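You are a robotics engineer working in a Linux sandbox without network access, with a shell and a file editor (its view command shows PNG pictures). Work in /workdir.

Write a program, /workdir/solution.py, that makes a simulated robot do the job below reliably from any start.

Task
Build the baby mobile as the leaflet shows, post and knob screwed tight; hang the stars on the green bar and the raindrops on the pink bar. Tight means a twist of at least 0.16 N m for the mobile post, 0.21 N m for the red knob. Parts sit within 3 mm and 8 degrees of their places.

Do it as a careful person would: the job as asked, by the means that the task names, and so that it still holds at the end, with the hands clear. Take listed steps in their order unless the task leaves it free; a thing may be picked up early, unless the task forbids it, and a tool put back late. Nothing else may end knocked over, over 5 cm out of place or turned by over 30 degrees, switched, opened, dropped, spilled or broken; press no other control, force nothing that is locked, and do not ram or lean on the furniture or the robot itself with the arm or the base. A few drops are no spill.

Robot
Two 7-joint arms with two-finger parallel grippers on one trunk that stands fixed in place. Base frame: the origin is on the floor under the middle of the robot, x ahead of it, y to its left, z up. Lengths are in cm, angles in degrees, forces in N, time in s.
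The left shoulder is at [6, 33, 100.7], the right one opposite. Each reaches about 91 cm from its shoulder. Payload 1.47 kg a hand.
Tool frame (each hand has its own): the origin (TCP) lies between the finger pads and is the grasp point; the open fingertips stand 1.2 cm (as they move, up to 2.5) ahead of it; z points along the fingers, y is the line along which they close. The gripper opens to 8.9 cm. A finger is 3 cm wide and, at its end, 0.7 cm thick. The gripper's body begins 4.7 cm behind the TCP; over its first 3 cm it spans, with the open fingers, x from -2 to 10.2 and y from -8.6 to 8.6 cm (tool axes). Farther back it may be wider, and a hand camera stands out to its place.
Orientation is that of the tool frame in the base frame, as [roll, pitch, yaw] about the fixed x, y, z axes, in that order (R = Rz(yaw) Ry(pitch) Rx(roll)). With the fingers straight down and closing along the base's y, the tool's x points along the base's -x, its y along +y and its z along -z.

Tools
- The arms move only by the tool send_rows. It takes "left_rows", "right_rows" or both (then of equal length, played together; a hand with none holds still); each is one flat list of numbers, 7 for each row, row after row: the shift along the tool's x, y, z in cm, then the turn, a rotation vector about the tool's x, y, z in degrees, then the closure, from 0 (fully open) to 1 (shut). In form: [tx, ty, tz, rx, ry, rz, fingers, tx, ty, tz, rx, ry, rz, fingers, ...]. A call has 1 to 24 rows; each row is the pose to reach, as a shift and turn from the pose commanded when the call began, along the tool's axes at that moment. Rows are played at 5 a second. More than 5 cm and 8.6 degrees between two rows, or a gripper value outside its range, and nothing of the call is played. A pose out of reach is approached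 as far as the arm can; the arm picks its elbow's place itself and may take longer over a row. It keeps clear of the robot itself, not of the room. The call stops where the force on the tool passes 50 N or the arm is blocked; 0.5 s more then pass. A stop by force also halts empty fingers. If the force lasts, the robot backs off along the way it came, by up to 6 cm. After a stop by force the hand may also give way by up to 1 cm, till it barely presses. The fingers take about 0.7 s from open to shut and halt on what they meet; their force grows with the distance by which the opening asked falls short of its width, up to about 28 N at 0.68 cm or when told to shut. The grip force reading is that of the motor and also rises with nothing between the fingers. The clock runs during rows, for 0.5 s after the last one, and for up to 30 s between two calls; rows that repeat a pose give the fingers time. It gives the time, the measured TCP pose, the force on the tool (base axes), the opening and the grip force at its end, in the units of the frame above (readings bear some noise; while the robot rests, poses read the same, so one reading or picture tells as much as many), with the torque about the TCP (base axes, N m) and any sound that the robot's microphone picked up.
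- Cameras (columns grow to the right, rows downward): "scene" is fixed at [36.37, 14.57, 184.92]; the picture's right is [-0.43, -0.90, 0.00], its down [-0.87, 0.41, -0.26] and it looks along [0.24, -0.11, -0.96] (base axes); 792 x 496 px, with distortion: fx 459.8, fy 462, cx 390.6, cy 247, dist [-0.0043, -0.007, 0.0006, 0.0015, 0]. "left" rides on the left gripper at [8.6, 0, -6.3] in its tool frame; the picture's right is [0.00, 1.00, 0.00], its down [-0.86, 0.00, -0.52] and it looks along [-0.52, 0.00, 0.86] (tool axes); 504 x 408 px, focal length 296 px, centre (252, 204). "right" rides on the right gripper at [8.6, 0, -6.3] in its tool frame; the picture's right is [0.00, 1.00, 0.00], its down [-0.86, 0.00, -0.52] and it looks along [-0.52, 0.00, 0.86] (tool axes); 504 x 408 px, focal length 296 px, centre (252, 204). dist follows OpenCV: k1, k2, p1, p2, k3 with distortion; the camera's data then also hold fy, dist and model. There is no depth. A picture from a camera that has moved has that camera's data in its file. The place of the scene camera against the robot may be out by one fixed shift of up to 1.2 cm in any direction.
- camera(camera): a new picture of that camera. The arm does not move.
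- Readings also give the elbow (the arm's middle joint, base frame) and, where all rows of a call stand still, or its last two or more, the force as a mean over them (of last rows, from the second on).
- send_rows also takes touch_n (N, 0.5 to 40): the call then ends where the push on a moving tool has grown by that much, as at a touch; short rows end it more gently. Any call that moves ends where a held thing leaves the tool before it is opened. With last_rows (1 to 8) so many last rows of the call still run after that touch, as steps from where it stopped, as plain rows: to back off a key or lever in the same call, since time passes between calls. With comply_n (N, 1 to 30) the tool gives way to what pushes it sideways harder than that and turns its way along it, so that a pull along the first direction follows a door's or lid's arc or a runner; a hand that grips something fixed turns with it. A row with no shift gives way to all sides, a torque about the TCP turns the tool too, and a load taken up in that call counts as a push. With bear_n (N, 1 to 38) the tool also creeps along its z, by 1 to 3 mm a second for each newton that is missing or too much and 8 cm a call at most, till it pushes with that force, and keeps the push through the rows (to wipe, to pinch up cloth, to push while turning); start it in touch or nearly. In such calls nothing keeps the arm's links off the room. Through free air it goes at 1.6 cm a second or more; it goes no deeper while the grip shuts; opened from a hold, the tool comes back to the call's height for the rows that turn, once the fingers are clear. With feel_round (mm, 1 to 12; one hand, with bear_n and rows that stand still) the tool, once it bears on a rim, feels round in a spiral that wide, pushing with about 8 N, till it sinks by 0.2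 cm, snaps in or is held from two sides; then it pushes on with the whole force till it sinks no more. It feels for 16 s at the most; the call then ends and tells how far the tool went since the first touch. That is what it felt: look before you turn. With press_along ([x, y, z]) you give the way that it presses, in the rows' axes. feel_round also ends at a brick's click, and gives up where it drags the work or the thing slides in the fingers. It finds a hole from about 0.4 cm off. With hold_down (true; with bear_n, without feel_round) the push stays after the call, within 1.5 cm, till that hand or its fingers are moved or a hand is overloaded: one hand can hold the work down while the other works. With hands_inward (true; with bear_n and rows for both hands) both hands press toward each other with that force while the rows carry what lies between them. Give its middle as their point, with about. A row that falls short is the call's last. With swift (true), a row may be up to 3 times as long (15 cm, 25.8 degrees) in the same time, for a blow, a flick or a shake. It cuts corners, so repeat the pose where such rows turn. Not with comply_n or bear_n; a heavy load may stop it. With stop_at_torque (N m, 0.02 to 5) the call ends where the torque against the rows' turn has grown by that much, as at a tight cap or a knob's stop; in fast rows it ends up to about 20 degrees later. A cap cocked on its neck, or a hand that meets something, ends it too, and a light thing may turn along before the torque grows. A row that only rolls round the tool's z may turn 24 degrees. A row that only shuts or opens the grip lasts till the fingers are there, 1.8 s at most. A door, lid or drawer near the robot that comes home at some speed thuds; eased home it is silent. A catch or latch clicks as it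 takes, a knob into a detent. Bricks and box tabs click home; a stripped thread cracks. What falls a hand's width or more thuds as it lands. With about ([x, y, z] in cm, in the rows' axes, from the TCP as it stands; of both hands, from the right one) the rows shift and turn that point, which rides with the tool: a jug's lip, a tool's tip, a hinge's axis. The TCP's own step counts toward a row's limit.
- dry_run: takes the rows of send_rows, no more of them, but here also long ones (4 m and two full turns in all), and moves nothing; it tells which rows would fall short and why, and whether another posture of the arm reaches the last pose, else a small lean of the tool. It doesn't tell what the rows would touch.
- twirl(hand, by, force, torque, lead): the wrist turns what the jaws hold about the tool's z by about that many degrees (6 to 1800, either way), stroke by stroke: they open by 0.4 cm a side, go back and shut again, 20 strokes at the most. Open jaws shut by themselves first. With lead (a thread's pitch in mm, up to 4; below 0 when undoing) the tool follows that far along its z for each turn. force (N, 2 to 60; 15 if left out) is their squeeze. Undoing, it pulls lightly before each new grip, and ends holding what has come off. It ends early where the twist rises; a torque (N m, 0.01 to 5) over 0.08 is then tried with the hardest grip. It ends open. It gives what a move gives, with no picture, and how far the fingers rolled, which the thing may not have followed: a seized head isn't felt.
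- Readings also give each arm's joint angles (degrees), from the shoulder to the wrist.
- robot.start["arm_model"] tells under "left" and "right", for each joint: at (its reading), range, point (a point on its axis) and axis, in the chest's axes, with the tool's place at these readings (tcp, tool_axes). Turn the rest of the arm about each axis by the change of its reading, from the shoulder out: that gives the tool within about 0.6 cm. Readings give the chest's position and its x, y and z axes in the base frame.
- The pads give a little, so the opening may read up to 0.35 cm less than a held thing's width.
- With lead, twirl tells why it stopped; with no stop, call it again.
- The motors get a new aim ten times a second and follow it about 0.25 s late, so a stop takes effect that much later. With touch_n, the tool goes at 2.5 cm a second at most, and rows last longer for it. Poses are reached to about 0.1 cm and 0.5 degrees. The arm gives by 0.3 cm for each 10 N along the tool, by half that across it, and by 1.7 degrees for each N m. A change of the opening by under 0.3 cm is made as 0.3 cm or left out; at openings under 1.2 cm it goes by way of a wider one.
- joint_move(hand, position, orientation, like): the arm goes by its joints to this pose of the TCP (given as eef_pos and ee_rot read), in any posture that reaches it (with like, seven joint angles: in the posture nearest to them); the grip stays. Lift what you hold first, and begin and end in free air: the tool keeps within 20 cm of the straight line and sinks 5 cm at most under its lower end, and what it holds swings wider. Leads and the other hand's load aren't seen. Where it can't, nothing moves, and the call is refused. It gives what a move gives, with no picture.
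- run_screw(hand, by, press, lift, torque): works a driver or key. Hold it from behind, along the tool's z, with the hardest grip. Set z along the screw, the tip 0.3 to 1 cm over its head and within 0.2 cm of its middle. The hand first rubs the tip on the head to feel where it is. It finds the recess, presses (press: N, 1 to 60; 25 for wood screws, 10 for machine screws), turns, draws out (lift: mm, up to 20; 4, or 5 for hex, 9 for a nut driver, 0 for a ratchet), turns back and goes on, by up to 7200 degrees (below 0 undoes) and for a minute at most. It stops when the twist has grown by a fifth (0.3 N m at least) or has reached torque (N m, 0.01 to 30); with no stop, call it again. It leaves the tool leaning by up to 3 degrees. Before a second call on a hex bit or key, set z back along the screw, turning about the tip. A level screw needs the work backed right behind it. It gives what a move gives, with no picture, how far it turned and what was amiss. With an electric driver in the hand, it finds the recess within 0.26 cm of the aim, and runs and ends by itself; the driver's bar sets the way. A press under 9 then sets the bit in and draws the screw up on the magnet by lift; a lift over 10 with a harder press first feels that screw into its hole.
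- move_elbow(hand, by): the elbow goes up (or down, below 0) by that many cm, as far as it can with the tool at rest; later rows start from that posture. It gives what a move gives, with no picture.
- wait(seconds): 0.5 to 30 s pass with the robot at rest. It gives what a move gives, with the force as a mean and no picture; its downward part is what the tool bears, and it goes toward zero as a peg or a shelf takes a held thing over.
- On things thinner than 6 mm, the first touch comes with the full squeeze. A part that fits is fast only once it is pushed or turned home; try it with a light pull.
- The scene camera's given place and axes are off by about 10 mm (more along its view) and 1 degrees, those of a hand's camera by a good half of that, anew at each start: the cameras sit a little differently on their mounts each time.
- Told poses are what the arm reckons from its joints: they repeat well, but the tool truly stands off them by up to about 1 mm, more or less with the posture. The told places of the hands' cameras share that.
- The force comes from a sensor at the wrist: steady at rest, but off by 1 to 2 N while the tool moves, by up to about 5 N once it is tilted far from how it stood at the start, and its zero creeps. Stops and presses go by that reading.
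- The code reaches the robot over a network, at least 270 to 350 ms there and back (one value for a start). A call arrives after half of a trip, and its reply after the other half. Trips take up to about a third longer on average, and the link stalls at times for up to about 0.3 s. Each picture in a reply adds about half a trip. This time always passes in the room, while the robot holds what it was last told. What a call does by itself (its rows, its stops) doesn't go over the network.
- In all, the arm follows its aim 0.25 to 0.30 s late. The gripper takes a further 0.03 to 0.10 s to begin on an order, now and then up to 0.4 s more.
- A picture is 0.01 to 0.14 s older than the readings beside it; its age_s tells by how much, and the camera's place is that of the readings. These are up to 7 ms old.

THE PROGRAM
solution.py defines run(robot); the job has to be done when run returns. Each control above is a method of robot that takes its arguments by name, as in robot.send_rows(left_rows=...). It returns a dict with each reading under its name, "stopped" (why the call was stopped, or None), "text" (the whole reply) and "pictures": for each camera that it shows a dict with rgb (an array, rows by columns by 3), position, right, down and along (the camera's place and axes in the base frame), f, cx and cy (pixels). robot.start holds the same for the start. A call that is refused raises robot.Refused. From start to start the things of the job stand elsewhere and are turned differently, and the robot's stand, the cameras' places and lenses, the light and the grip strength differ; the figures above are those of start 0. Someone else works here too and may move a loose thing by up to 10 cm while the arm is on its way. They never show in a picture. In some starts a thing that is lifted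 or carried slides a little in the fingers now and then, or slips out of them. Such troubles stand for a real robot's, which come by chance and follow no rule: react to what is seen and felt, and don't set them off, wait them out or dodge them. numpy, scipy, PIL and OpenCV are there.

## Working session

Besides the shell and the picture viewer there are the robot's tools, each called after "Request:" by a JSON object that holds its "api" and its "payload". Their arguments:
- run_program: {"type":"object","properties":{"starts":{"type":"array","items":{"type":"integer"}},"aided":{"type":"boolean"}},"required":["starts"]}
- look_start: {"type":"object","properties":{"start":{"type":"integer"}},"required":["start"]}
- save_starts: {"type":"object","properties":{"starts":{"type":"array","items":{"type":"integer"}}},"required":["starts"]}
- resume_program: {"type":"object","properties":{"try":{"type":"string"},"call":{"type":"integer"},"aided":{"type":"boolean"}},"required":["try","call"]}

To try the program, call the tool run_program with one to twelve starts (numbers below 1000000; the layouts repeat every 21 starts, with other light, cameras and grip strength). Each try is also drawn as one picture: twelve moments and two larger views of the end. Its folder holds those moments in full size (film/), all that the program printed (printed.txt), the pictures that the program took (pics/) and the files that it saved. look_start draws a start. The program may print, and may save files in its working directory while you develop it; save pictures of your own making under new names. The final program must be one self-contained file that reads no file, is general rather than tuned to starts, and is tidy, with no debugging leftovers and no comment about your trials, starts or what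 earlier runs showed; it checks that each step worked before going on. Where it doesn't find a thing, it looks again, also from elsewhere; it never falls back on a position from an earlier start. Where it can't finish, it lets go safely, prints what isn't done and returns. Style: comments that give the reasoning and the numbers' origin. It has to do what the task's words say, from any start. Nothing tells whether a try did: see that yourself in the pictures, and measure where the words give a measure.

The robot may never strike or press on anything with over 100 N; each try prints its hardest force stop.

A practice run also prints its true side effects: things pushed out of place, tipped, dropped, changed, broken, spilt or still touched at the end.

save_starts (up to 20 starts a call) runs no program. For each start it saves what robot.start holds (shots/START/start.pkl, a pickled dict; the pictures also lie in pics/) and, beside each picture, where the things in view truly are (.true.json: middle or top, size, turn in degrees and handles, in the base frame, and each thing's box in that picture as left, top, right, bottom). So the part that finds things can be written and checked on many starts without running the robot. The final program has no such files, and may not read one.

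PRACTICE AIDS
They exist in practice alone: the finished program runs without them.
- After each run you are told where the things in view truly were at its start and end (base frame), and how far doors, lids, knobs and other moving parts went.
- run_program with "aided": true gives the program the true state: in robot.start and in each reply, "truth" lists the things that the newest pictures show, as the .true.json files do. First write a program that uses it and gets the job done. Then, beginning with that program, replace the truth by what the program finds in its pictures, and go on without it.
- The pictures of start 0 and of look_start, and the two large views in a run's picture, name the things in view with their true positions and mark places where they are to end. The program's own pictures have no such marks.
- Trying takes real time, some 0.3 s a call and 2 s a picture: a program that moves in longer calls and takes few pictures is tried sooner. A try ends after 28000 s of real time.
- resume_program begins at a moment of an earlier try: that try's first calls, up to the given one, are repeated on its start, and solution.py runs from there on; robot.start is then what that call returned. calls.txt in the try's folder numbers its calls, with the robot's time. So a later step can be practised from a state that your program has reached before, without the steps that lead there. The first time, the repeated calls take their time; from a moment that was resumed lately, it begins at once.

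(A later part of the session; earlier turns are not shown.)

```bash
cd /workdir && cat m/5_handle.py
```

```text
# ---------------------------------------------------------------- taking and putting down

BACK = 5.0      # the straight way of the empty hand to and from a part
LIFT = 5.0 * Z  # the straight way of a part from and to the table
NEAR = 61.0     # within this distance of its shoulder a hand works upright over the mobile
FLOOR = 0.24    # the least height of the fingers over the table

# A place for a part in the mobile's frame, the way to it from free air, and its price.
Goal = namedtuple('Goal', 'seat entry price')
# What a part is fetched for: by which arms, to which goals, and a choice of the holds that suit.
Errand = namedtuple('Errand', 'arms goals suitable', defaults=((), lambda holds: holds))


def usable(arm, room, pose, entry, holds, enough=np.inf):
    """The holds that work for a part at this pose, with what they cost there.

    The hand has to fit round the part, come and go along its own axis, and take the part along
    the entry. The cheapest holds are checked first, until there are enough.
    """
    tools = pose @ holds.poses
    prices = np.full(holds.count, np.inf)
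    for width in np.unique(holds.widths):
        balls = np.vstack([hand_balls(width), hand_balls(width + SPARE)])
        same = np.flatnonzero(holds.widths == width)
        lowest = (tools[same, 2, :3] @ balls[:, :3].T - balls[:, 3]).min(1) + tools[same, 2, 3]
        prices[same[lowest > TABLE + FLOOR]] = 0
    prices[tools[:, 2, 2] > 0.42] = np.inf  # the wrist would hang down to the table
    for stations in (tools, tools @ shift(-BACK * Z), shift(entry) @ tools):
        left = prices < np.inf
        prices[left] = np.maximum(prices[left], arm.strain(stations[left]) if left.any() else 0)
    # Fingers that point upward, or a camera below them, lose the table as a plain background.
    holds = holds.dearer(prices + 2 * ramp(tools[:, 2, 0], -0.2, -0.8) + 4 * ramp(tools[:, 2, 2], 0, 1))
    prices = np.full(holds.count, np.inf)
    for first in range(0, holds.count, 200):
        batch = holds.where(slice(first, first + 200))
        tools = pose @ batch.poses
        gaps = np.min([room.gap(*arm.chain.links(arm.chain.solve(each)[0])) - spare for each, spare
                       in ((tools, 1.5), (tools @ shift(-BACK * Z), 0.5), (shift(entry) @ tools, 0.5))], 0)
        for width in np.unique(batch.widths):
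            same = batch.widths == width
            for share in (0, 0.5, 1):
                empty, loaded = tools[same] @ shift(-share * BACK * Z), shift(share * entry) @ tools[same]
                gaps[same] = np.min([gaps[same], room.hand_gap(empty, width + SPARE, False),
                                     room.hand_gap(loaded, width, False)], 0)
        prices[first:first + 200] = np.where(gaps > 0.35, 2.5 * ramp(gaps, 2, 0.35) ** 2, np.inf)
        if np.isfinite(prices).sum() >= enough:
            break
    return holds.dearer(prices)


def on_axis(holds):
    """The holds from above whose TCP is on the part's axis, as nearly as a real grip gets."""
    return holds.where((holds.poses[:, 2, 2] < -0.99) & (norm(place(holds.poses)[:, :2]) < 0.55))


def from_above(holds):
    """The holds that close across the part's axis and slant by 45 degrees at most, the less the better."""
    holds = holds.where((holds.poses[:, 2, 2] < -0.69) & (np.abs(holds.poses[:, 2, 1]) < 0.1))
    return holds.dearer(2 * (1 + holds.poses[:, 2, 2]))


def by_end(holds):
    """The holds near a bar's +x end that come from its underside, slanting toward its middle."""
    along = holds.poses[:, :3, 2]
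    tips = place(holds.poses) + fingertip(2.4) * along
    return holds.where((tips[:, 0] > 6.9) & (along[:, 0] < -0.45) & (along[:, 2] > 0.45))


def on_end(pose, angle=68):
    """A lying bar's pose with its +x end raised by that angle, about the bead at its other end."""
    return pose @ swing(np.eye(4), -13.1 * X, -angle * Y)


def laying_arc(pose, hold):
    """The tool's way from a bar that stands on its end, till the bar lies and the tool is upright."""
    start = on_end(pose) @ hold
    upright = unit(np.cross(Z, start[:3, 2])) * angle_between(start[:3, 2], -Z)
    pads = [place(on_end(pose, angle) @ shift((8.3, 0, -0.3))) for angle in range(68, 3, -4)]
    return np.array([shift(point - pads[0]) @ swing(start, pads[0], min(k / 13, 1) * upright)
                     for k, point in enumerate(pads)])


def cheapest(options):
    """The option whose last item, a Holds, has the lowest price; None if all are empty."""
    return min((option for option in options if option[-1].count),
               key=lambda option: option[-1].prices[0], default=None)


class Handling(Bench):
    """Gets parts into a hand in the way that their next step needs."""

    def builder(self):
        """The arm that stacks and screws: the one on the side where those parts lie."""
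        parts = [b.middle for b in (self.post, self.drum, self.green, self.pink, self.knob)]
        return self.nearest_arm(np.mean(parts, 0))

    def user(self, part):
        return self.nearest_arm(part.middle) if part.shape in (STAR, RAINDROP) else self.builder

    def way_out(self, body):
        """How a loose part leaves its place: up, or off the peg that it hangs on and over its bead."""
        if body.pose[2, 3] < TABLE + 15:
            return LIFT * (body is not self.mobile)
        if body.shape in (STAR, RAINDROP):
            return 4 * unit((place(body.pose) - place(self.mobile.pose)) * (X + Y)) + 1.3 * Z
        return (TABLE + 28 - body.pose[2, 3]) * Z

    def ways_to_take(self, arm, body, room, holds):
        """Those of the holds that work where the body lies; if it is in a hand, the one it has."""
        if not body.holder:
            return usable(arm, room, body.pose, self.way_out(body), holds)
        own = Holds(inverse(body.pose)[None], np.array([arm.gap]), np.zeros(1))
        return own.where(np.array([body.holder is arm]))

    def plan(self, body, errand, room, base=None):
        """The cheapest (arm, goal, holds) that gets the body to a goal in one go, or None.

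        base: the frame that the goals are given in, if it is not the mobile as it stands.
        """
        pose, suitable, options = self.mobile.pose if base is None else base, errand.suitable, []
        for arm in errand.arms:
            holds = suitable(self.ways_to_take(arm, body, room, suitable(holds_of(body.shape))))
            options += [(arm, goal, usable(arm, room, pose @ goal.seat, pose[:3, :3] @ goal.entry,
                                           holds.dearer(goal.price), 60)) for goal in errand.goals]
        return cheapest(options)

    def fetch(self, body, errand):
        """Gets the body into a hand that can take it to a goal; returns that arm and goal."""
        for _ in range(12):
            if not body.holder and not body.sure:
                self.find(body)
            firm = not body.holder or body.sure and self.check_grip(body.holder, body.holder.look())
            plan = firm and self.plan(body, errand, Room(self.others(body)))
            if not plan:
                self.move_aside(body, errand)
            elif body.holder:
                return plan[:2]
            else:
                self.take(plan[0], body, plan[2])
        raise Trouble(f'there is no way to hold the {body.name}')

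    def take(self, arm, body, wanted):
        """Looks from afar and from near, grips the body by one of the holds, and lifts it."""
        holds, views = wanted, []
        for back in (14, BACK, BACK, BACK, BACK):
            station = body.pose @ holds.poses[:1] @ shift(-back * Z)
            if back > BACK and (arm.strain(station) > 3 or Room(self.others()).hand_gap(station, OPEN) < 2):
                continue
            arm.fingers(holds.widths[0] + SPARE)
            self.go(arm, station[0])
            views = views[-1:] + [arm.look()]
            self.sight(body, views)
            self.refresh(views[-1], body)
            holds = self.ways_to_take(arm, body, Room(self.others(body)), wanted)
            if not holds.count:
                raise Trouble(f'the {body.name} cannot be taken as planned')
            steps = inverse(arm.pose) @ body.pose @ holds.poses @ shift(-BACK * Z)
            astray = norm(place(steps)) / 1.5 + norm(rotation_vector(steps)) / 12
            best = (holds.prices + 0.3 * astray).argmin()
            holds = holds.where([best])
            if astray[best] < 1.5:
                break
        else:
            raise Trouble(f'the {body.name} does not stay put')
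        grasp, width, way_out = body.pose @ holds.poses[0], holds.widths[0], self.way_out(body)
        arm.fingers(width + SPARE)
        arm.line(grasp @ shift(-(BACK - 1) * Z))
        arm.approach(grasp)
        if not arm.grip(width):
            body.sure = False
            arm.missed.append(grasp)
            raise Trouble(f'the fingers did not get the {body.name}')
        # The pads centre the part and square it up; along them it stays where it lay.
        short = inverse(arm.pose) @ grasp
        body.pose = shift(place(short) * (X + Z)) @ turn(rotation_vector(short) * Y) @ inverse(holds.poses[0])
        body.holder, arm.held = arm, body
        result, = fit([body], [GRIPPED], [arm.look()], self.others())
        arm.first_seen = result.body.pose if result.support > CLOSE else body.pose
        arm.gripped = body.pose = body.pose if alike(body.pose, arm.first_seen, 0.4, 4) else arm.first_seen
        arm.line(shift(way_out) @ arm.pose, 1.5)

    def check_grip(self, arm, view):
        """Measures how the part sits between the pads, since it may have slid or swung.

        One view from so near is off by up to 2 mm, but always alike: only the change since the
        first view of this grip counts.
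        """
        body, others = arm.held, self.others()
        result, = fit([body.at(arm.first_seen)], [GRIPPED], [view], others)
        for steps, doubt in ((range(-1, 2), 0.8), (range(-4, 5), 0.65)):
            if result.support < doubt:
                swings = [0] if body.shape is KNOB else steps  # a near ball does not show its swing
                poses = [shift((x, 0, z)) @ swing(body.pose, 2 * Z, 18 * k * Y)
                         for x, z, k in itertools.product(steps, (0, 1), swings)]
                if body.shape in (STAR, RAINDROP):  # the ring can also roll between the pads
                    poses += [*body.pose @ turns(Z, range(-36, 37, 6))]
                best = max((fit([body.at(pose)], [GRIPPED], [view], others)[0] for pose in poses),
                           key=lambda each: each.worth)
                result = best if best.worth > 1.2 * result.worth else result
        if not self.believe(body, result):
            return False
        # A shift along the line of sight hardly shows, and the fit wanders by 5 mm that way.
        sight, change = unit(place(body.pose) - place(view.camera.told)), place(body.pose - arm.first_seen)
        still = alike(shift(-0.85 * sight * (sight @ change)) @ body.pose, arm.first_seen, 0.14, 2.6)
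        body.pose = arm.gripped if still else body.pose @ inverse(arm.first_seen) @ arm.gripped
        return True

    def release(self, arm):
        """Lets go and backs off; returns a view of what was let go."""
        arm.unload()
        arm.let_go(BACK)
        return arm.look()

    def free_places(self, body, user, room, site):
        """(price, pose) of places on the table that suit the user's arm, cheapest first."""
        here = carry(body.holder.pose, body.middle[None])[0] if body.holder else body.middle
        spots = grid(100, 2.5) + TABLE * Z
        spots, roll = spots[self.off_table(spots) < -3], ROLL * (body is self.knob)
        prices = (0.3 * np.maximum(np.abs(level_distance(spots, user.chain.shoulder) - 52 - roll) - 7, 0)
                  + 0.02 * level_distance(spots, here)
                  + 4 * ramp(level_distance(spots, site), 26, 10)         # the hand needs room there
                  + 0.3 * np.maximum(self.off_table(spots) + 10 + roll, 0))  # it may be nudged
        spots, prices = spots[prices < prices.min() + 8], prices[prices < prices.min() + 8]
        core, found = 0.6 * body.shape.corners + 0.4 * body.shape.centre, []
        for number, rest in enumerate(body.shape.rests):
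            for yaw in turns(Z, range(0, 360, 30)):
                poses = shift(spots) @ yaw @ rest
                gaps = room.body_gap(poses, body.shape, False)
                total = prices + 4 * number + 3 * ramp(gaps, 4, 1.5)
                good = np.flatnonzero((gaps > 1.5) & (self.off_table(carry(poses, core)).max(1) < -1))
                good = good[np.argsort(total[good])]
                good = good[np.sort(thin(spots[good], 7))[:8]]
                found += zip(total[good], poses[good])
        return sorted(found, key=lambda each: each[0])

    def ways_to_put(self, body, ways, room, places, over=0):
        """(arm, pose, holds) for the first 30 places that one of the ways reaches, cheapest first."""
        options = (cheapest((arm, twin, usable(arm, room, shift(over * Z) @ twin, LIFT, holds.dearer(price), 60))
                            for arm, holds in ways.items() for twin in body.shape.rolled(pose))
                   for price, pose in places)
        return sorted(itertools.islice(filter(None, options), 30), key=lambda option: option[2].prices[0])

    def move_aside(self, body, errand, coming=()):
        """Puts the body where the errand can be done from, or else at least somewhere better.

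        coming: bodies that stand for room that will be needed later; the last is the mobile.
        """
        room, later = Room(self.others(body)), Room([*self.others(body), *coming])
        ways = {arm: self.ways_to_take(arm, body, room, holds_of(body.shape)) for arm in self.arms}
        if not any(holds.count for holds in ways.values()):
            return self.free(body)
        site = place((self.mobile, *coming)[-1].pose)
        user = min(errand.arms, key=lambda arm: level_distance(arm.chain.shoulder, site))
        places = self.free_places(body, user, later, site)
        options = self.ways_to_put(body, ways, room, places)
        if not options:  # any place will do that suits the hand which can take it
            anywhere = self.free_places(body, cheapest(ways.items())[0], later, site)
            options = self.ways_to_put(body, ways, room, anywhere)
            if body.holder and not options:  # if it has slid, the fingertips may meet the table first
                options = self.ways_to_put(body, ways, room, anywhere, 1.2)
        if not options:
            if body.holder:
                raise Trouble(f'there is no place for the {body.name}')
            return self.free(body)

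        def serves(pose, errand=errand, base=None):
            there = Body(body.name, body.shape, pose)
            return self.plan(there, errand, later, base) if errand.goals else self.handy(there, errand.arms, later)

        choice = next((option for option in options if serves(option[1])), None)
        if not choice:  # it takes two moves, and the first has to lead on to a place that serves
            good = itertools.islice(filter(serves, (pose for _, pose in places[:48:5])), 4)
            onward = Errand(self.arms, [Goal(pose, LIFT, 0) for pose in good])
            choice = next((option for option in options if serves(option[1], onward, np.eye(4))), options[0])
        arm, pose, holds = choice
        if not body.holder:
            self.take(arm, body, holds)
        self.set_down(arm, pose)

    def handy(self, body, arms, room, suitable=lambda holds: holds):
        """Whether one of the arms can take the body without much strain."""
        holds = suitable(holds_of(body.shape))
        return any((usable(arm, room, body.pose, LIFT, holds, 1).prices < 6).any() for arm in arms)

    def set_down(self, arm, pose):
        body = arm.held
        self.go(arm, shift(LIFT) @ pose @ inverse(body.pose))
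        view = arm.look()
        self.check_grip(arm, view)
        self.refresh(view)
        if Room(self.others()).body_gap(pose[None], body.shape, False) < 0.7:
            raise Trouble(f'the place for the {body.name} is taken')
        goal = pose @ inverse(body.pose)
        if not (arm.feel(shift(1.0 * Z) @ goal, 0.4, 6) or arm.feel(shift(-2.5 * Z) @ goal, 0.12)):
            raise Trouble(f'the {body.name} did not meet the table')
        view = self.release(arm)
        body.pose = pose
        self.sight(body, [view])

    def turn_over(self, bar):
        """Rights a bar that lies upside down, which no grip on the table can do by itself.

        Held by one end, it is stood on its other end, a little past upright. Then the hand comes
        down in an arc, and the bar swings between the pads till it lies on its proper side.
        """
        arm, room, goals = self.builder, Room(self.others(bar)), []
        usual = frame(Z - X, -Z, (10, 0, -2))  # a hold at 45 degrees, the camera away from the table
        for price, pose in self.free_places(bar, arm, room, place(self.mobile.pose)):
            arc = laying_arc(pose, usual)
            if pose[2, 2] > 0.9 and room.hand_gap(arc, 2.4 + SPARE, False).min() > 1:
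                goals.append(Goal(inverse(self.mobile.pose) @ on_end(pose), LIFT, price + arm.strain(arc).max()))
        goals = sorted((goal for goal in goals if goal.price < np.inf), key=lambda goal: goal.price)[:12]
        if not goals:
            raise Trouble(f'there is no room to turn the {bar.name} over')
        pose = on_end(self.mobile.pose @ self.fetch(bar, Errand([arm], goals, by_end))[1].seat, -68)
        arc = laying_arc(pose, inverse(bar.pose))
        self.go(arm, shift(LIFT) @ arc[0])
        arm.feel(shift(-Z) @ arc[0], 0.3)
        if not arm.send(arc[1:], touch_n=20):
            arm.feel(shift(-2.5 * Z) @ arc[-1], 0.15, 6)
        view = self.release(arm)
        bar.pose = pose
        self.sight(bar, [view])

    def free(self, body):
        """Helps a part that no hand can take: by a push, or by taking a neighbour away."""
        room, shoulder = Room(self.others(body)), self.nearest_arm(body.middle).chain.shoulder
        offsets = []
        for offset in carry(turns(Z, range(0, 360, 20)), np.outer((2.5, 5), X)).reshape(-1, 3):
            poses = shift(np.linspace(0 * offset, offset, 6)) @ body.pose
            gaps = np.minimum(room.body_gap(poses, body.shape, False), 2.5)  # room for a finger
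            there = body.at(poses[-1])
            before, after = (max(level_distance(b.middle, shoulder), NEAR) for b in (body, there))
            if (gaps.min() > min(gaps[0], 1) - 0.2
                    and self.off_table(there.middle) < max(self.off_table(body.middle), -2)):
                gain = before - after + gaps[-1] - gaps[0] + 6 * self.handy(there, self.arms, room)
                offsets += [(gain, offset)] if gain > 1.5 else []
        for _, offset in sorted(offsets, key=lambda each: -each[0]):
            ways = [way for arm in self.arms for way in self.ways_to_push(arm, body, offset, room)]
            if ways:
                return self.push(body, *min(ways, key=lambda way: way[0])[1:])
        own = Room([body])
        near = [b for b in self.others(body, self.leaflet, self.mobile)
                if own.body_gap(b.pose[None], b.shape, False)[0] < Room.FAR
                and self.handy(b, self.arms, Room(self.others(b)))]
        if not near:
            raise Trouble(f'the {body.name} is out of reach')
        neighbour = min(near, key=lambda b: level_distance(b.middle, shoulder))
        lane = shift(np.outer((0, 5, 10), unit((shoulder - body.middle) * (X + Y)))) @ body.pose
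        return self.clear_away(neighbour, [body.at(pose) for pose in lane], self.mobile.pose)

    def ways_to_push(self, arm, body, offset, room):
        """(price, arm, start, end) for the shut fingers to push the body by that offset."""
        own, tips, way = Room([body]), hand_balls(0), unit(offset)
        out, across = unit((body.middle - arm.chain.shoulder) * (X + Y)), np.cross(Z, way)
        breadth = np.ptp(carry(body.pose, body.shape.skin) @ across)
        leans = [toward(heading(out) + aside) * np.tan(np.radians(tilt))
                 for tilt in (20, 32, 43) for aside in (0, -45, 45)]
        for share, lean, roll in itertools.product(
                (0, -0.3, 0.3) if breadth > 12 else (0,), [0, *leans], range(0, 360, 90)):
            tool = frame(lean - Z, way) @ turn(roll * Z)
            height = TABLE + 0.4 - (carry(tool, tips[:, :3])[:, 2] - tips[:, 3]).min()
            aim = (body.middle + share * breadth * across - fingertip(0) * tool[:3, 2]) * (X + Y) + height * Z
            poses = shift(aim - np.outer(np.arange(body.shape.radius + 6, 0, -0.4), way)) @ tool
            free = np.minimum.accumulate(own.hand_gap(poses, 0, False)) > 1.0
            if free[0] and not free[-1]:
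                start = poses[free.sum() - 1]
                path = shift([LIFT, *np.linspace(0 * way, offset + way, 5)]) @ start
                # Fingers that slant back over the part tend to wedge on top of it.
                price = arm.strain(path).max() + 2 * abs(share) + 3 * ramp(np.sum(lean * way), -0.35, -0.9)
                if price < np.inf and min(room.hand_gap(path, 0, False).min(),
                                          room.gap(*arm.chain.links(arm.chain.solve(path)[0])).min() - 1) > 0.5:
                    yield price, arm, start, path[-1]

    def push(self, body, arm, start, end):
        arm.fingers(0)
        self.go(arm, shift(LIFT) @ start)
        was = body.middle
        self.refresh(arm.look())
        if level_distance(was, body.middle) < 0.7:
            arm.approach(start)
            arm.feel(end, 0.2, 8)
            way = place(arm.pose) - place(start)
            body.pose, body.sure = shift(0.8 * way * (X + Y)) @ body.pose, False
            arm.line(shift(-0.8 * unit(way)) @ arm.pose)
            arm.line(shift(LIFT) @ arm.pose)

    def clear_away(self, part, lane, site):
        """Takes a part out of a lane of bodies, and away from the mobile that will stand at the site."""
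        if not part.sure:
            self.find(part)
        self.move_aside(part, Errand([self.user(part)]), [*lane, Body('mobile', ENVELOPE, site)])
```

```bash
cd /workdir && cat m/6_job.py
```

```text
# ---------------------------------------------------------------- building the mobile

# Each part's height over its seat when its hole first meets the stud below it.
MEETS = {POST: 1.3, DRUM: 5.8, GREEN: 2.8, PINK: 2.0, KNOB: 1.2}
PITCH = 0.125  # of both threads, as for M8
STIFF = 0.09   # a twist that tells of the seat; a running thread takes about 0.03 N m
STUD = 26.8, 0.74  # the TCP's height that keeps the fingertips over the bars, and the stud's width
ATTEMPTS = 15


def top_hold(shape):
    """The TCP's height on the axis of a screw, and the screw's width there."""
    holds = on_axis(holds_of(shape)).dearer(0)
    return holds.poses[0, 2, 3], holds.widths[0]


class Job(Handling):
    """The leaflet's steps. Each can be begun again from whatever a failed attempt has left."""

    def add_to_mobile(self, part, seat, colour=None):
        self.mobile.shape = self.mobile.shape.plus(part.shape, seat, colour)
        self.bodies.remove(part)

    def remove_from_mobile(self, part):
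        hung, self.hung = self.hung, {}
        self.mobile.shape = Shape('wood', [p for p in self.mobile.shape.pieces if p.colour != 'mask'])
        self.bodies += hung
        part.pose, part.sure = self.mobile.pose @ hung.pop(part), False
        for other, seat in hung.items():
            self.book(other, seat)

    def sites(self):
        """Places for the foot where the builder can work upright over the mobile."""
        sites = grid(100, 1) + TABLE * Z
        # Only if the table stands far off may the foot's rim overhang its edge, by 1.5 cm at most.
        sites = sites[self.off_table(sites) < -6]
        excess = (np.maximum(level_distance(sites, self.builder.chain.shoulder) - NEAR, 0)
                  + 0.9 * np.maximum(self.off_table(sites) + 7.5, 0))
        return sites[excess < excess.min() + 0.3]

    def lanes(self, sites):
        """For each other thing and each site: whether it is in the foot's way, and their gap there."""
        lanes = np.linspace(place(self.mobile.pose) + 0 * sites, sites, 15)[..., :2]
        gaps = np.array([cKDTree(carry(body.pose, body.shape.skin)[:, :2]).query(lanes)[0]
                         for body in self.others(self.mobile)]) - 7.55
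        # A part that lies close by the foot now is no hindrance if the foot leaves it behind.
        return gaps.min(1) < np.minimum(0.8, gaps[:, 0] - 0.1), gaps[:, -1]

    def place_foot(self):
        """Slides the foot by its stud to one of the sites."""
        foot, shoulder, sites = self.mobile, self.builder.chain.shoulder, self.sites()
        for _ in range(12):
            if not foot.sure:
                self.find(foot)
            here = place(foot.pose)
            if level_distance(here, shoulder) < max(NEAR + 2, level_distance(sites, shoulder).max() + 1):
                return
            blocks, gaps = self.lanes(sites)
            best = (level_distance(sites, here) / 5 + 4 * blocks.sum(0)
                    + (ramp(gaps, 6, 0) * ~blocks).sum(0)).argmin()
            lane = shift(np.linspace(0 * here, sites[best] - here, 5)) @ foot.pose
            if blocks[:, best].any():
                self.clear_away(self.others(foot)[blocks[:, best].argmax()],
                                [foot.at(pose) for pose in lane], lane[-1])
            else:
                self.slide_foot(lane)
        raise Trouble('the foot stays out of reach')

    def make_room(self):
        """Moves the parts that the growing mobile would shut off."""
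        for part in self.others(self.leaflet, self.mobile, self.post):
            for arms in [[self.user(part)]] + 4 * [self.arms]:  # if need be, it is handed on later
                room = Room(self.others(part) + [Body('mobile', ENVELOPE, self.mobile.pose)])
                if self.handy(part, arms, room) or part is self.knob and self.handy(part, self.arms, room, from_above):
                    break
                self.clear_away(part, [], self.mobile.pose)

    def slide_foot(self, lane):
        foot, room, options = self.mobile, Room(self.others(self.mobile)), []
        for arm in self.arms:
            holds = holds_of(FOOT)
            for pose in lane[::2]:
                holds = usable(arm, room, pose, 0 * Z, holds)
            options.append((arm, holds))
        if not cheapest(options):
            raise Trouble('no hand reaches the stud of the foot')
        arm, holds = cheapest(options)
        self.take(arm, foot, holds)
        way = (place(lane[-1]) - place(arm.pose @ foot.pose)) * (X + Y)
        if norm(way - place(lane[-1]) + place(lane[0])) < 1:  # else it was moved, and the lane is void
            arm.feel(shift(way) @ arm.pose, 0.5, 12)
        self.sight(foot, [self.release(arm)])

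    def sight_mobile(self, views):
        """Measures the mobile; it is sought round its place if it is not there."""
        mobile, hiding = self.mobile, self.hiding(self.mobile)
        result, = fit([mobile], [STANDING], views, hiding)
        if result.support < CLOSE:
            self.believe(mobile, self.sought(mobile, views[-1:], hiding, mobile.middle))
            raise Trouble('the mobile is not where it was')
        # A lean of the fit comes from the camera's error; the top, which is nearest, is what counts.
        top = mobile.shape.corners[:, 2].max() * Z
        mobile.pose = frame(Z, result.body.pose[:3, 0], carry(result.body.pose, top[None])[0] - top)

        def shown(pose):  # about 0.7 for an ornament in plain view, under 0.05 for a bare peg
            return sum(view.sample(tint(part.shape.colour, view.rgb) * view.uncovered(hiding),
                                   carry(pose @ seat, part.shape.skin)).mean()
                       for view in views for part, seat in self.hung.items())

        # Only the ornaments tell the two ends of a bar apart.
        if shown(mobile.pose @ turn(180 * Z)) > shown(mobile.pose) + 0.25:
            mobile.pose = mobile.pose @ turn(180 * Z)
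            raise Trouble('the mobile stands the other way round')

    def bring(self, arm, goal):
        """Takes the held part to its way in, and measures both it and the mobile from there.

        The part hides its own place, so the hand looks from a little to each side; it arrives on
        the side away from the table's edge. The post, wood like the foot, only stands out against
        the table, so it goes farther out on that side, and does so last.
        """
        self.mobile.pose[2, 3] = TABLE
        entry = self.mobile.pose[:3, :3] @ goal.entry
        station = shift(entry) @ self.mobile.pose @ goal.seat @ inverse(arm.held.pose)
        side = unit(np.cross(entry, place(station @ arm.camera.told) - place(station @ arm.held.pose)))
        side = min(side, -side, key=lambda way: self.off_table(place(station) + way))
        room, views, near = Room(self.others()), [], np.array((3.5, 2, 0))
        for offsets in (-near, (11, 8, *near)) if arm.held is self.post else (near, -near):
            peeks = shift(np.outer(offsets, side)) @ station
            free = (arm.strain(peeks) < 6) & (arm.clearance(room, peeks, arm.chain.solve(peeks)[0]) > 1)
            self.go(arm, peeks[free.argmax() if free.any() else -1])
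            views.append(arm.look())
        if not self.check_grip(arm, views[-1]):
            raise Trouble(f'the {arm.held.name} sits oddly in the fingers')
        self.sight_mobile(views)

    def over_seat(self, part, seat, height, offset=(0, 0, 0)):
        """The tool pose that holds the part at that height over its seat, off by (x, y, twist)."""
        x, y, twist = offset
        return shift((x, y, height)) @ self.mobile.pose @ seat @ turn(twist * Z) @ inverse(part.pose)

    def height_over(self, part, seat):
        pose = part.holder.pose @ part.pose if part.holder else part.pose
        return pose[2, 3] - (self.mobile.pose @ seat)[2, 3]

    def lower(self, arm, part, seat, home=0.3):
        """Lowers the part over the stud or the post till it rests less than home over its seat.

        The mobile tips at about 2 N sideways, so a part that misses the stud is lifted and tried
        again beside that spot. Once round the stud, it is rubbed into its 0.5 mm of play.
        """
        self.mobile.pose[2, 3] = TABLE
        meets, offset = MEETS[part.shape], np.zeros(3)
        arm.settle(self.over_seat(part, seat, meets + 0.8))
        idle, height, tries, rubs = arm.force, meets, 0, 0
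        while tries < 36 and rubs < 10:
            if height > meets - 0.25:
                # A sunflower's seeds cover a disc evenly; a thread is caught from 0.8 mm off.
                offset = 0.07 * tries ** 0.5 * toward(137.5 * tries)
                if tries:
                    arm.settle(self.over_seat(part, seat, meets + 0.3, offset))
                caught = arm.feel(self.over_seat(part, seat, meets - 0.4, offset), 0.07, 2.5)
                tries += 1
            else:
                self.rub(arm, part, seat, offset, rubs)
                offset = offset + 0.05 * (arm.force - idle) * (X + Y)  # the post pushes it to the middle
                caught, rubs = False, rubs + 1
            if not (caught or arm.feel(self.over_seat(part, seat, -0.6, offset), 0.12, 2.5) or rubs):
                arm.line(self.over_seat(part, seat, meets, offset), 1.5)
                raise Trouble(f'the {part.name} met nothing')
            height = self.height_over(part, seat)
            if height > meets + 0.15:  # it has slid down between the pads
                part.pose = shift((meets - height) * arm.pose[2, :3]) @ part.pose
            # Below the last edge, a part is only held askew and settles once it is let go.
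            if height < home or rubs > 2 and height < 0.5:
                return
        arm.line(self.over_seat(part, seat, meets + 1, offset), 0.5)
        part.sure = False  # it may be held the wrong way round, so it is to be put down and taken anew
        raise Trouble(f'the {part.name} catches on the post')

    def rub(self, arm, part, seat, offset, number):
        """Spirals out and in again with a little twist, under a push that no bar swings from."""
        height, reach = self.height_over(part, seat), (0.3, 0.2, 0.4)[number % 3]
        spiral = [reach * np.sin(k * np.pi / 24) ** 0.7 * toward(35 * k + 100 * number)
                  + 1.5 * np.sin(k * np.pi / 4) * Z for k in range(1, 24)] + [0 * Z]
        arm.send([self.over_seat(part, seat, height, offset + each) for each in spiral],
                 bear_n=2.5, press_along=(-arm.pose[2, :3]).tolist())
        arm.line(shift(0.12 * Z) @ arm.pose)

    def misfit(self, part, seat, views, slack):
        """The part's pose in its seat's frame as the views show it, or None if it is not there.

        Mobile and part are fitted in the same views, so the camera's error drops out.
        """
        mobile, others = self.mobile, self.others(self.mobile, part)
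        whole = Body('mobile', mobile.shape.plus(part.shape, seat, 'mask'), mobile.pose)
        pose = fit([whole], [STANDING], views, others)[0].body.pose
        result, = fit([part.at(pose @ seat)], [slack], views, others + [mobile.at(pose)])
        return inverse(pose @ seat) @ result.body.pose if result.support > CLOSE else None

    def on_seat(self, part, seat, views):
        """The post centres a part, so only its height and its lean can be wrong."""
        error = self.misfit(part, seat, views, (0.03, 0.03, 1, 3, 3, 3))
        return error is not None and abs(error[2, 3]) < 0.4 and angle_between(error[:3, 2], Z) < 4

    def on_post(self, part, height):
        """Whether a loose part is round the mobile's axis, at most that high over its seat."""
        return (not part.holder and level_distance(place(part.pose), place(self.mobile.pose)) < 0.6
                and abs(self.height_over(part, PLACES[part.shape][0])) < height)

    def locate_both(self, part):
        for body in (self.mobile, part):
            if not body.sure and not body.holder:
                self.find(body)

    def stack(self, part):
        """Puts the drum or a bar over the post."""
        self.locate_both(part)
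        seat, entry = PLACES[part.shape][0], (MEETS[part.shape] + 1.5) * Z
        if self.on_post(part, 0.4) and (part is self.drum or part.pose[2, 2] > 0):
            views = self.inspect(part.middle)  # it has fallen into its place
        else:
            if part is not self.drum and part.pose[2, 2] * (-1 if part.holder else 1) < -0.4:
                self.turn_over(part)
            spins = turns(Z, (0, 180) if part is self.pink else range(0, 360, 30))
            goals = [Goal(seat @ spin, entry, (part is self.green) * self.crowding(spin)) for spin in spins]
            arm, goal = self.fetch(part, Errand([self.builder], goals))
            self.bring(arm, goal)
            self.lower(arm, part, goal.seat)
            views = [self.release(arm)]
        if part is self.green:  # from now on the green bar gives the mobile its heading
            self.mobile.pose = frame(Z, part.pose[:3, 0], place(self.mobile.pose))
        if not self.on_seat(part, seat, views):
            part.sure = False
            raise Trouble(f'the {part.name} is not on its seat')
        self.add_to_mobile(part, seat)

    def crowding(self, spin):
        """A price for pegs that would stand out over the parts that are stacked next."""
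        pegs = carry(self.mobile.pose @ spin, 13.8 * np.array([X, Y, -X, -Y]))
        return sum(3 * ramp(level_distance(pegs, body.middle).min(), 12, 4)
                   for body in (self.pink, self.knob) if body.pose is not None)

    # ------------------------------------------------------------ the two screws

    def screw(self, part, start, torque):
        self.locate_both(part)
        if not (self.on_post(part, MEETS[part.shape] - 0.35) and part.pose[2, 2] > 0.99):
            start(part, [Goal(PLACES[part.shape][0] @ spin, (MEETS[part.shape] + 1.5) * Z, 0)
                         for spin in SPINS[::2]])
        self.tighten(part, torque)
        self.add_to_mobile(part, PLACES[part.shape][0])

    def start_post(self, post, goals):
        """Sets the post on its stud and, as it is tall, turns it till the thread has taken it."""
        arm, goal = self.fetch(post, Errand([self.builder], goals, on_axis))
        # The post is round, so the wrist may begin far back and have a long stroke before it.
        roll = -arm.outward * arm.chain.solve(self.over_seat(post, goal.seat, 0)[None])[0][0, 6]
        goal = goal._replace(seat=goal.seat @ turn((roll + 100) * Z))
        self.bring(arm, goal)
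        self.lower(arm, post, goal.seat, MEETS[POST] - 0.4)
        stroke = [swing(arm.pose, place(self.mobile.pose), -angle * Z) for angle in range(8, 161, 8)]
        arm.send(stroke, bear_n=5, press_along=(-arm.pose[2, :3]).tolist())
        if not -0.2 < self.height_over(post, goal.seat) < MEETS[POST] - 0.35:
            raise Trouble('the thread did not take the post')
        arm.unload()
        arm.let_go(2.5)

    def start_knob(self, knob, goals):
< truncated lines 272-312 >
...:
            raise Trouble(f'the {part.name} does not get tight')
        arm.let_go(BACK)
        views = self.hover(place(self.mobile.pose @ seat) + over * Z, width)
        if part is self.knob:  # the bars may have turned along
            self.believe(self.mobile, self.turned(self.mobile.pose, views, self.others(self.mobile)))
        if not self.on_seat(part, seat, views):
            raise Trouble(f'the {part.name} is tight but not on its seat')

    def stroke(self, part, push, enough):
        """Grips a screw, turns it and lets go; returns the angle and the highest twist read.

        The pads slip at about 0.3 N m and would then roll the mobile sideways. So the hand turns
        fast only while the thread runs freely; else by steps of 4 degrees, each adding 0.06 N m.
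        """
        arm, width = self.builder, top_hold(part.shape)[1]
        idle, weight, top = arm.torque[2], arm.force[2], arm.pose[2, 3]
        rolled, twists, steps = 0, [0], 4
        held = arm.grip(width)
        while held and rolled < (290 if steps else 230) and max(twists) < enough:
            before = arm.pose
            if steps:
                stopped = arm.send(before @ turns(Z, (2, 4)), bear_n=push)
                twists.append(arm.torque[2] - idle)
            else:
                stopped = arm.send(before @ turns(Z, (15, 30, 45, 60)), bear_n=push, stop_at_torque=STIFF)
            steps = 4 if stopped or arm.torque[2] - idle > STIFF else max(steps - 1, 0)
            rolled += rotation_vector(inverse(before) @ arm.pose)[2]
            held = arm.gap > width - 0.5
            # Slipping pads also sink, and must not come to rub on the bar under the knob.
            if np.greater(twists, STIFF).sum() > 8 or top - arm.pose[2, 3] > 0.45:
                break
        if not held:
            part.sure = self.mobile.sure = False
            raise Trouble(f'the {part.name} is not between the fingers')
        # The arm has given 0.03 cm for each newton, and would lurch if let go under that load.
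        arm.send([arm.pose @ shift(-0.03 * (arm.force[2] - weight) * Z)])
        arm.fingers(width + SPARE)
        return rolled, max(twists)

    # ------------------------------------------------------------ the ornaments

    def turn_mobile(self, angle):
        """Turns the whole mobile clockwise, so that neither thread comes loose.

        It goes in portions, since after half a turn the two ends of a bar could not be told apart.
        """
        for _ in range(6):
            if angle < 10:
                return
            before = self.mobile.pose
            self.move_mobile(angle / np.ceil(angle / 151))
            angle += rotation_vector(inverse(before) @ self.mobile.pose)[2]
        raise Trouble('the mobile does not turn')

    def move_mobile(self, angle, way=0 * X):
        """Lifts the mobile by its knob, or else by the post's stud, to turn it and carry it that way."""
        arm, mobile, (over, width) = self.builder, self.mobile, top_hold(KNOB)
        top = PLACES[KNOB][0][2, 3] + over
        if self.knob in self.bodies:
            top, width = STUD
        self.sight_mobile(self.hover(place(mobile.pose) + top * Z, width))
        start = arm.upright(place(mobile.pose) + top * Z, -angle / 2)
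        arm.roll_to(shift(3.5 * Z) @ start, 140 - angle / 2)
        arm.approach(start)
        if not arm.grip(width):
            mobile.sure = False
            raise Trouble('the fingers did not get the mobile')
        # A dragged foot would take as much twist as the pads hold, or would tip the mobile.
        lift = 0.6 + norm(way) / 25
        arm.line(shift(lift * Z) @ start, 0.15)
        # It starts and stops gently, so that the ornaments do not swing.
        ease = (1 - np.cos(np.linspace(0, np.pi, 25)[1:])) / 2
        arm.send(shift(np.outer(ease, way)) @ arm.pose @ turns(Z, angle * ease))
        arm.feel(shift((start[2, 3] - 0.1 - arm.pose[2, 3]) * Z) @ arm.pose, 0.1, 5)
        # The pads may have slipped, so it has turned by anything up to that angle.
        mobile.pose = shift((place(arm.pose) - place(start)) * (X + Y)) @ mobile.pose @ turn(-angle / 2 * Z)
        mobile.sure = False
        arm.let_go(BACK)
        views = [arm.look()]
        self.believe(mobile, self.turned(mobile.pose, views, self.others(mobile)))
        self.sight_mobile(views)

    def free(self, body):
        """A part that has fallen close by the mobile is freed by carrying the mobile off."""
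        here, sites = place(self.mobile.pose), self.sites()
        sites = sites[level_distance(sites, here) < 20]
        if self.post not in self.bodies and 7 < level_distance(body.middle, here) < 22 and len(sites):
            blocks, gaps = self.lanes(sites)
            prices = ramp(gaps, 10, 0).sum(0) + level_distance(sites, here) / 25
            order = np.argsort(prices)
            sites = sites[order[~blocks.any(0)[order]]]
            for site in sites[np.sort(thin(sites, 4))[:8]]:
                mobile = self.mobile.at(shift(site - here) @ self.mobile.pose)
                if self.handy(body, self.arms, Room(self.others(body, self.mobile) + [mobile])):
                    return self.move_mobile(0, site - here)
        return super().free(body)

    def pegs(self, shape, angle=0):
        """The goals for an ornament, priced for the mobile turned by that angle.

        The ring goes over a free peg's end bead, centred on the peg.
        """
        pose = self.mobile.pose @ turn(-angle * Z)
        return [Goal(shift(PLAY * Z) @ seat, 4.5 * seat[:3, 2],
                     0.5 * self.hazard(place(pose @ seat @ shift(4.5 * Z))))
                for seat in self.free_seats(shape)]

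    def choose_ornament(self, loose):
        """The one to hang next, and by how much to turn the mobile for it; None if no turn helps."""
        options = []
        for angle, part in itertools.product(range(0, 271, 30), loose):
            mobile = self.mobile.at(self.mobile.pose @ turn(-angle * Z))
            errand = Errand(self.arms, self.pegs(part.shape, angle))
            plan = self.plan(part, errand, Room(self.others(part, self.mobile) + [mobile]), mobile.pose)
            if plan:
                options.append((plan[2].prices[0] + 2.5 * (angle > 0) + angle / 200, part, angle))
        return min(options, key=lambda option: option[0], default=(0, loose[0], None))[1:]

    def prepare(self, loose):
        """Turns the mobile, and if need be moves an ornament, so that one can be hung; returns it."""
        for _ in range(6):
            part, angle = self.choose_ornament(loose)
            if angle == 0 or angle and not part.holder:
                self.turn_mobile(angle)
                return part
            if part.holder:
                self.move_aside(part, Errand([part.holder]))
                continue
            if not self.handy(part, self.arms, Room(self.others(part))):
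                # Midway between two bars, a hand has the most room to get at it.
                bearing = heading(carry(inverse(self.mobile.pose), part.middle[None])[0])
                self.turn_mobile((55 - bearing) % 90 - 10)
            self.clear_away(part, [], self.mobile.pose)
        raise Trouble(f'there is no way to hang the {part.name}')

    def hang(self, shape):
        """Hangs one more ornament of this kind on its bar."""
        loose = [body for body in self.bodies if body.shape is shape]
        loose = [body for body in loose if body.holder] or loose
        for part in loose:
            self.locate_both(part)
        for part, goal in itertools.product(loose, self.pegs(shape)):
            seat = shift(-PLAY * Z) @ goal.seat
            if not part.holder and norm(place(part.pose) - place(self.mobile.pose @ seat)) < 1:
                if self.hangs(part, seat, self.inspect(part.middle)):  # it has fallen into its place
                    return self.book(part, seat)
        part = self.prepare(loose)
        arm, goal = self.fetch(part, Errand(self.arms, self.pegs(shape)))
        self.bring(arm, goal)
        seat, home = shift(-PLAY * Z) @ goal.seat, self.over_seat(part, goal.seat, 0)
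        outside = shift(self.mobile.pose[:3, :3] @ goal.entry) @ home
        arm.settle(outside)
        if arm.feel(home, 0.2, 2):
            arm.line(outside, 1)
            raise Trouble(f'the {part.name} met the end of its peg')
        self.sight_mobile([arm.look()])
        # A ring comes to rest about 1 mm farther out on its peg than it is let go.
        arm.settle(self.over_seat(part, seat @ shift(-0.1 * Z), 0.1))
        # The view along the peg is a poor judge of depth, so a doubt is settled from above.
        if not (self.hangs(part, seat, [self.release(arm)]) or self.hangs(part, seat, self.inspect(part.middle))):
            part.sure = False
            raise Trouble(f'the {part.name} does not hang in its place')
        self.book(part, seat)

    def hangs(self, part, seat, views):
        """Whether it hangs between the bar's end and the bead, where it has 0.5 cm of play each way."""
        error = self.misfit(part, seat, views, (0.5, 0.5, 0.3, 8, 8, 8))
        return error is not None and norm(error[:2, 3]) < 0.5 and abs(error[2, 3]) < 0.7

    def book(self, part, seat):
        # It may swing, so it is no guide to the mobile's pose; it only hides and hinders.
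        self.hung[part] = seat
        self.add_to_mobile(part, seat, 'mask')

    def review(self):
        """Goes round till all four ornaments hang right; turning the mobile shakes them along their pegs."""
        for tolerance in np.linspace(0.18, 0.26, 5):  # 3 mm are allowed, and the measure is good to 0.4 mm
            while len(self.hung) < 4:
                self.hang(next(body.shape for body in self.bodies if body.shape in (STAR, RAINDROP)))
            if all([self.centre(part, seat, tolerance) for part, seat in list(self.hung.items())]):
                for arm in self.arms:
                    self.park(arm)
                return
        raise Trouble('the ornaments do not stay in their places')

    def centre(self, part, seat, tolerance):
        """Brings an ornament to the middle of its peg; True if it was there already."""
        if not self.mobile.sure:
            self.find(self.mobile)
        ring = self.mobile.pose @ seat
        views = self.inspect(place(ring), ring[:3, 2])
        self.sight_mobile(views)
        self.remove_from_mobile(part)
        error = self.misfit(part, seat, views, (0.5, 0.5, 0.01, 8, 8, 8))  # the peg sets its height
        if error is None or not self.hangs(part, seat, views):
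            return False
        along = carry(error, part.shape.centre[None])[0, 2]
        if abs(along) > tolerance:
            self.slide(part, seat, along)
        self.book(part, seat)
        return abs(along) <= tolerance

    def slide(self, part, seat, along):
        """Grips an ornament's ring on its peg, and moves it back by the distance that it is off."""
        seat, holds = seat @ shift(along * Z), holds_of(part.shape)
        # Opening fingers draw back, so they had best not point along the peg.
        holds = holds.dearer(np.where(holds.widths == RING, 2 * np.abs(holds.poses[:, 2, 2]), np.inf))
        part.pose, room = self.mobile.pose @ seat, Room(self.others(part))
        way = -along * part.pose[:3, 2]
        choice = cheapest((arm, usable(arm, room, part.pose, way, holds)) for arm in self.arms)
        if not choice:
            return self.turn_mobile(90)
        arm, hold = choice[0], choice[1].poses[0]
        arm.fingers(RING + SPARE)
        self.go(arm, part.pose @ hold @ shift(-BACK * Z))
        self.sight_mobile([arm.look()])
        self.mobile.pose[2, 3] = TABLE
        arm.line(self.mobile.pose @ seat @ hold @ shift(-(BACK - 1) * Z))
        arm.approach(self.mobile.pose @ seat @ hold)
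        if arm.grip(RING):
            goal = shift(way) @ arm.pose
            for lift in (0.4, 0.1):  # clear of the peg, which must not be pressed down
                arm.settle(shift(lift * Z) @ goal)
        arm.let_go(BACK)

    # ------------------------------------------------------------ when an attempt fails

    def attempt(self, step, *arguments):
        """Tries a step till it works; False if it never does."""
        # A bad picture can leave a fit or a choice with nothing to work on, which numpy refuses.
        setbacks = Trouble, self.robot.Refused, ValueError, IndexError
        for number in range(ATTEMPTS):
            if number % 3 == 2:  # what keeps failing may rest on a wrong belief
                for body in self.others():
                    body.sure = False
            try:
                step(*arguments)
                return True
            except setbacks as setback:
                print(f'Trying again: {setback}.')
            for arm in self.arms:
                with contextlib.suppress(*setbacks):
                    self.withdraw(arm)
        return False

    def withdraw(self, arm):
        """Gets a hand away from whatever it was at."""
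        if arm.held is self.mobile:
            arm.unload()
        if arm.pose[2, 3] > TABLE + 33 or arm.parked:  # well over the finished mobile
            return
        if not arm.held and arm.closure == 1:
            arm.fingers(arm.gap + SPARE)
        ways = [straight(arm.pose, shift(BACK * way) @ arm.pose, 1.0) for way in (Z, -arm.pose[:3, 2])]
        room = Room(self.others())
        best = max(ways[:1] if arm.held else ways, key=lambda poses: arm.leeway(room, poses).mean())
        arm.feel(best[-1], 0.5, 6)

    def give_up(self):
        """Puts down what is held and takes the hands away."""
        def clear():
            for arm in self.arms:
                if arm.held:
                    self.move_aside(arm.held, Errand([arm]))
            for arm in self.arms:
                self.park(arm)

        self.attempt(clear)


def run(robot):
    job = Job(robot)
    steps = [('looking round', job.survey), ('finding the parts', job.find_rest),
             ('placing the foot', job.place_foot), ('making room', job.make_room),
             ('screwing the post tight', job.screw, job.post, job.start_post, 0.16),
             ('stacking the drum', job.stack, job.drum),
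             ('stacking the green bar', job.stack, job.green),
             ('stacking the pink bar', job.stack, job.pink),
             ('screwing the knob tight', job.screw, job.knob, job.start_knob, 0.21),
             ('hanging the first star', job.hang, STAR), ('hanging the second star', job.hang, STAR),
             ('hanging the first raindrop', job.hang, RAINDROP),
             ('hanging the second raindrop', job.hang, RAINDROP), ('the last check', job.review)]
    for number, (name, *step) in enumerate(steps):
        if not job.attempt(*step):
            job.give_up()
            print('Not done:', ', '.join(name for name, *_ in steps[number:]) + '.')
            return
        print(f'Done: {name}.')
```

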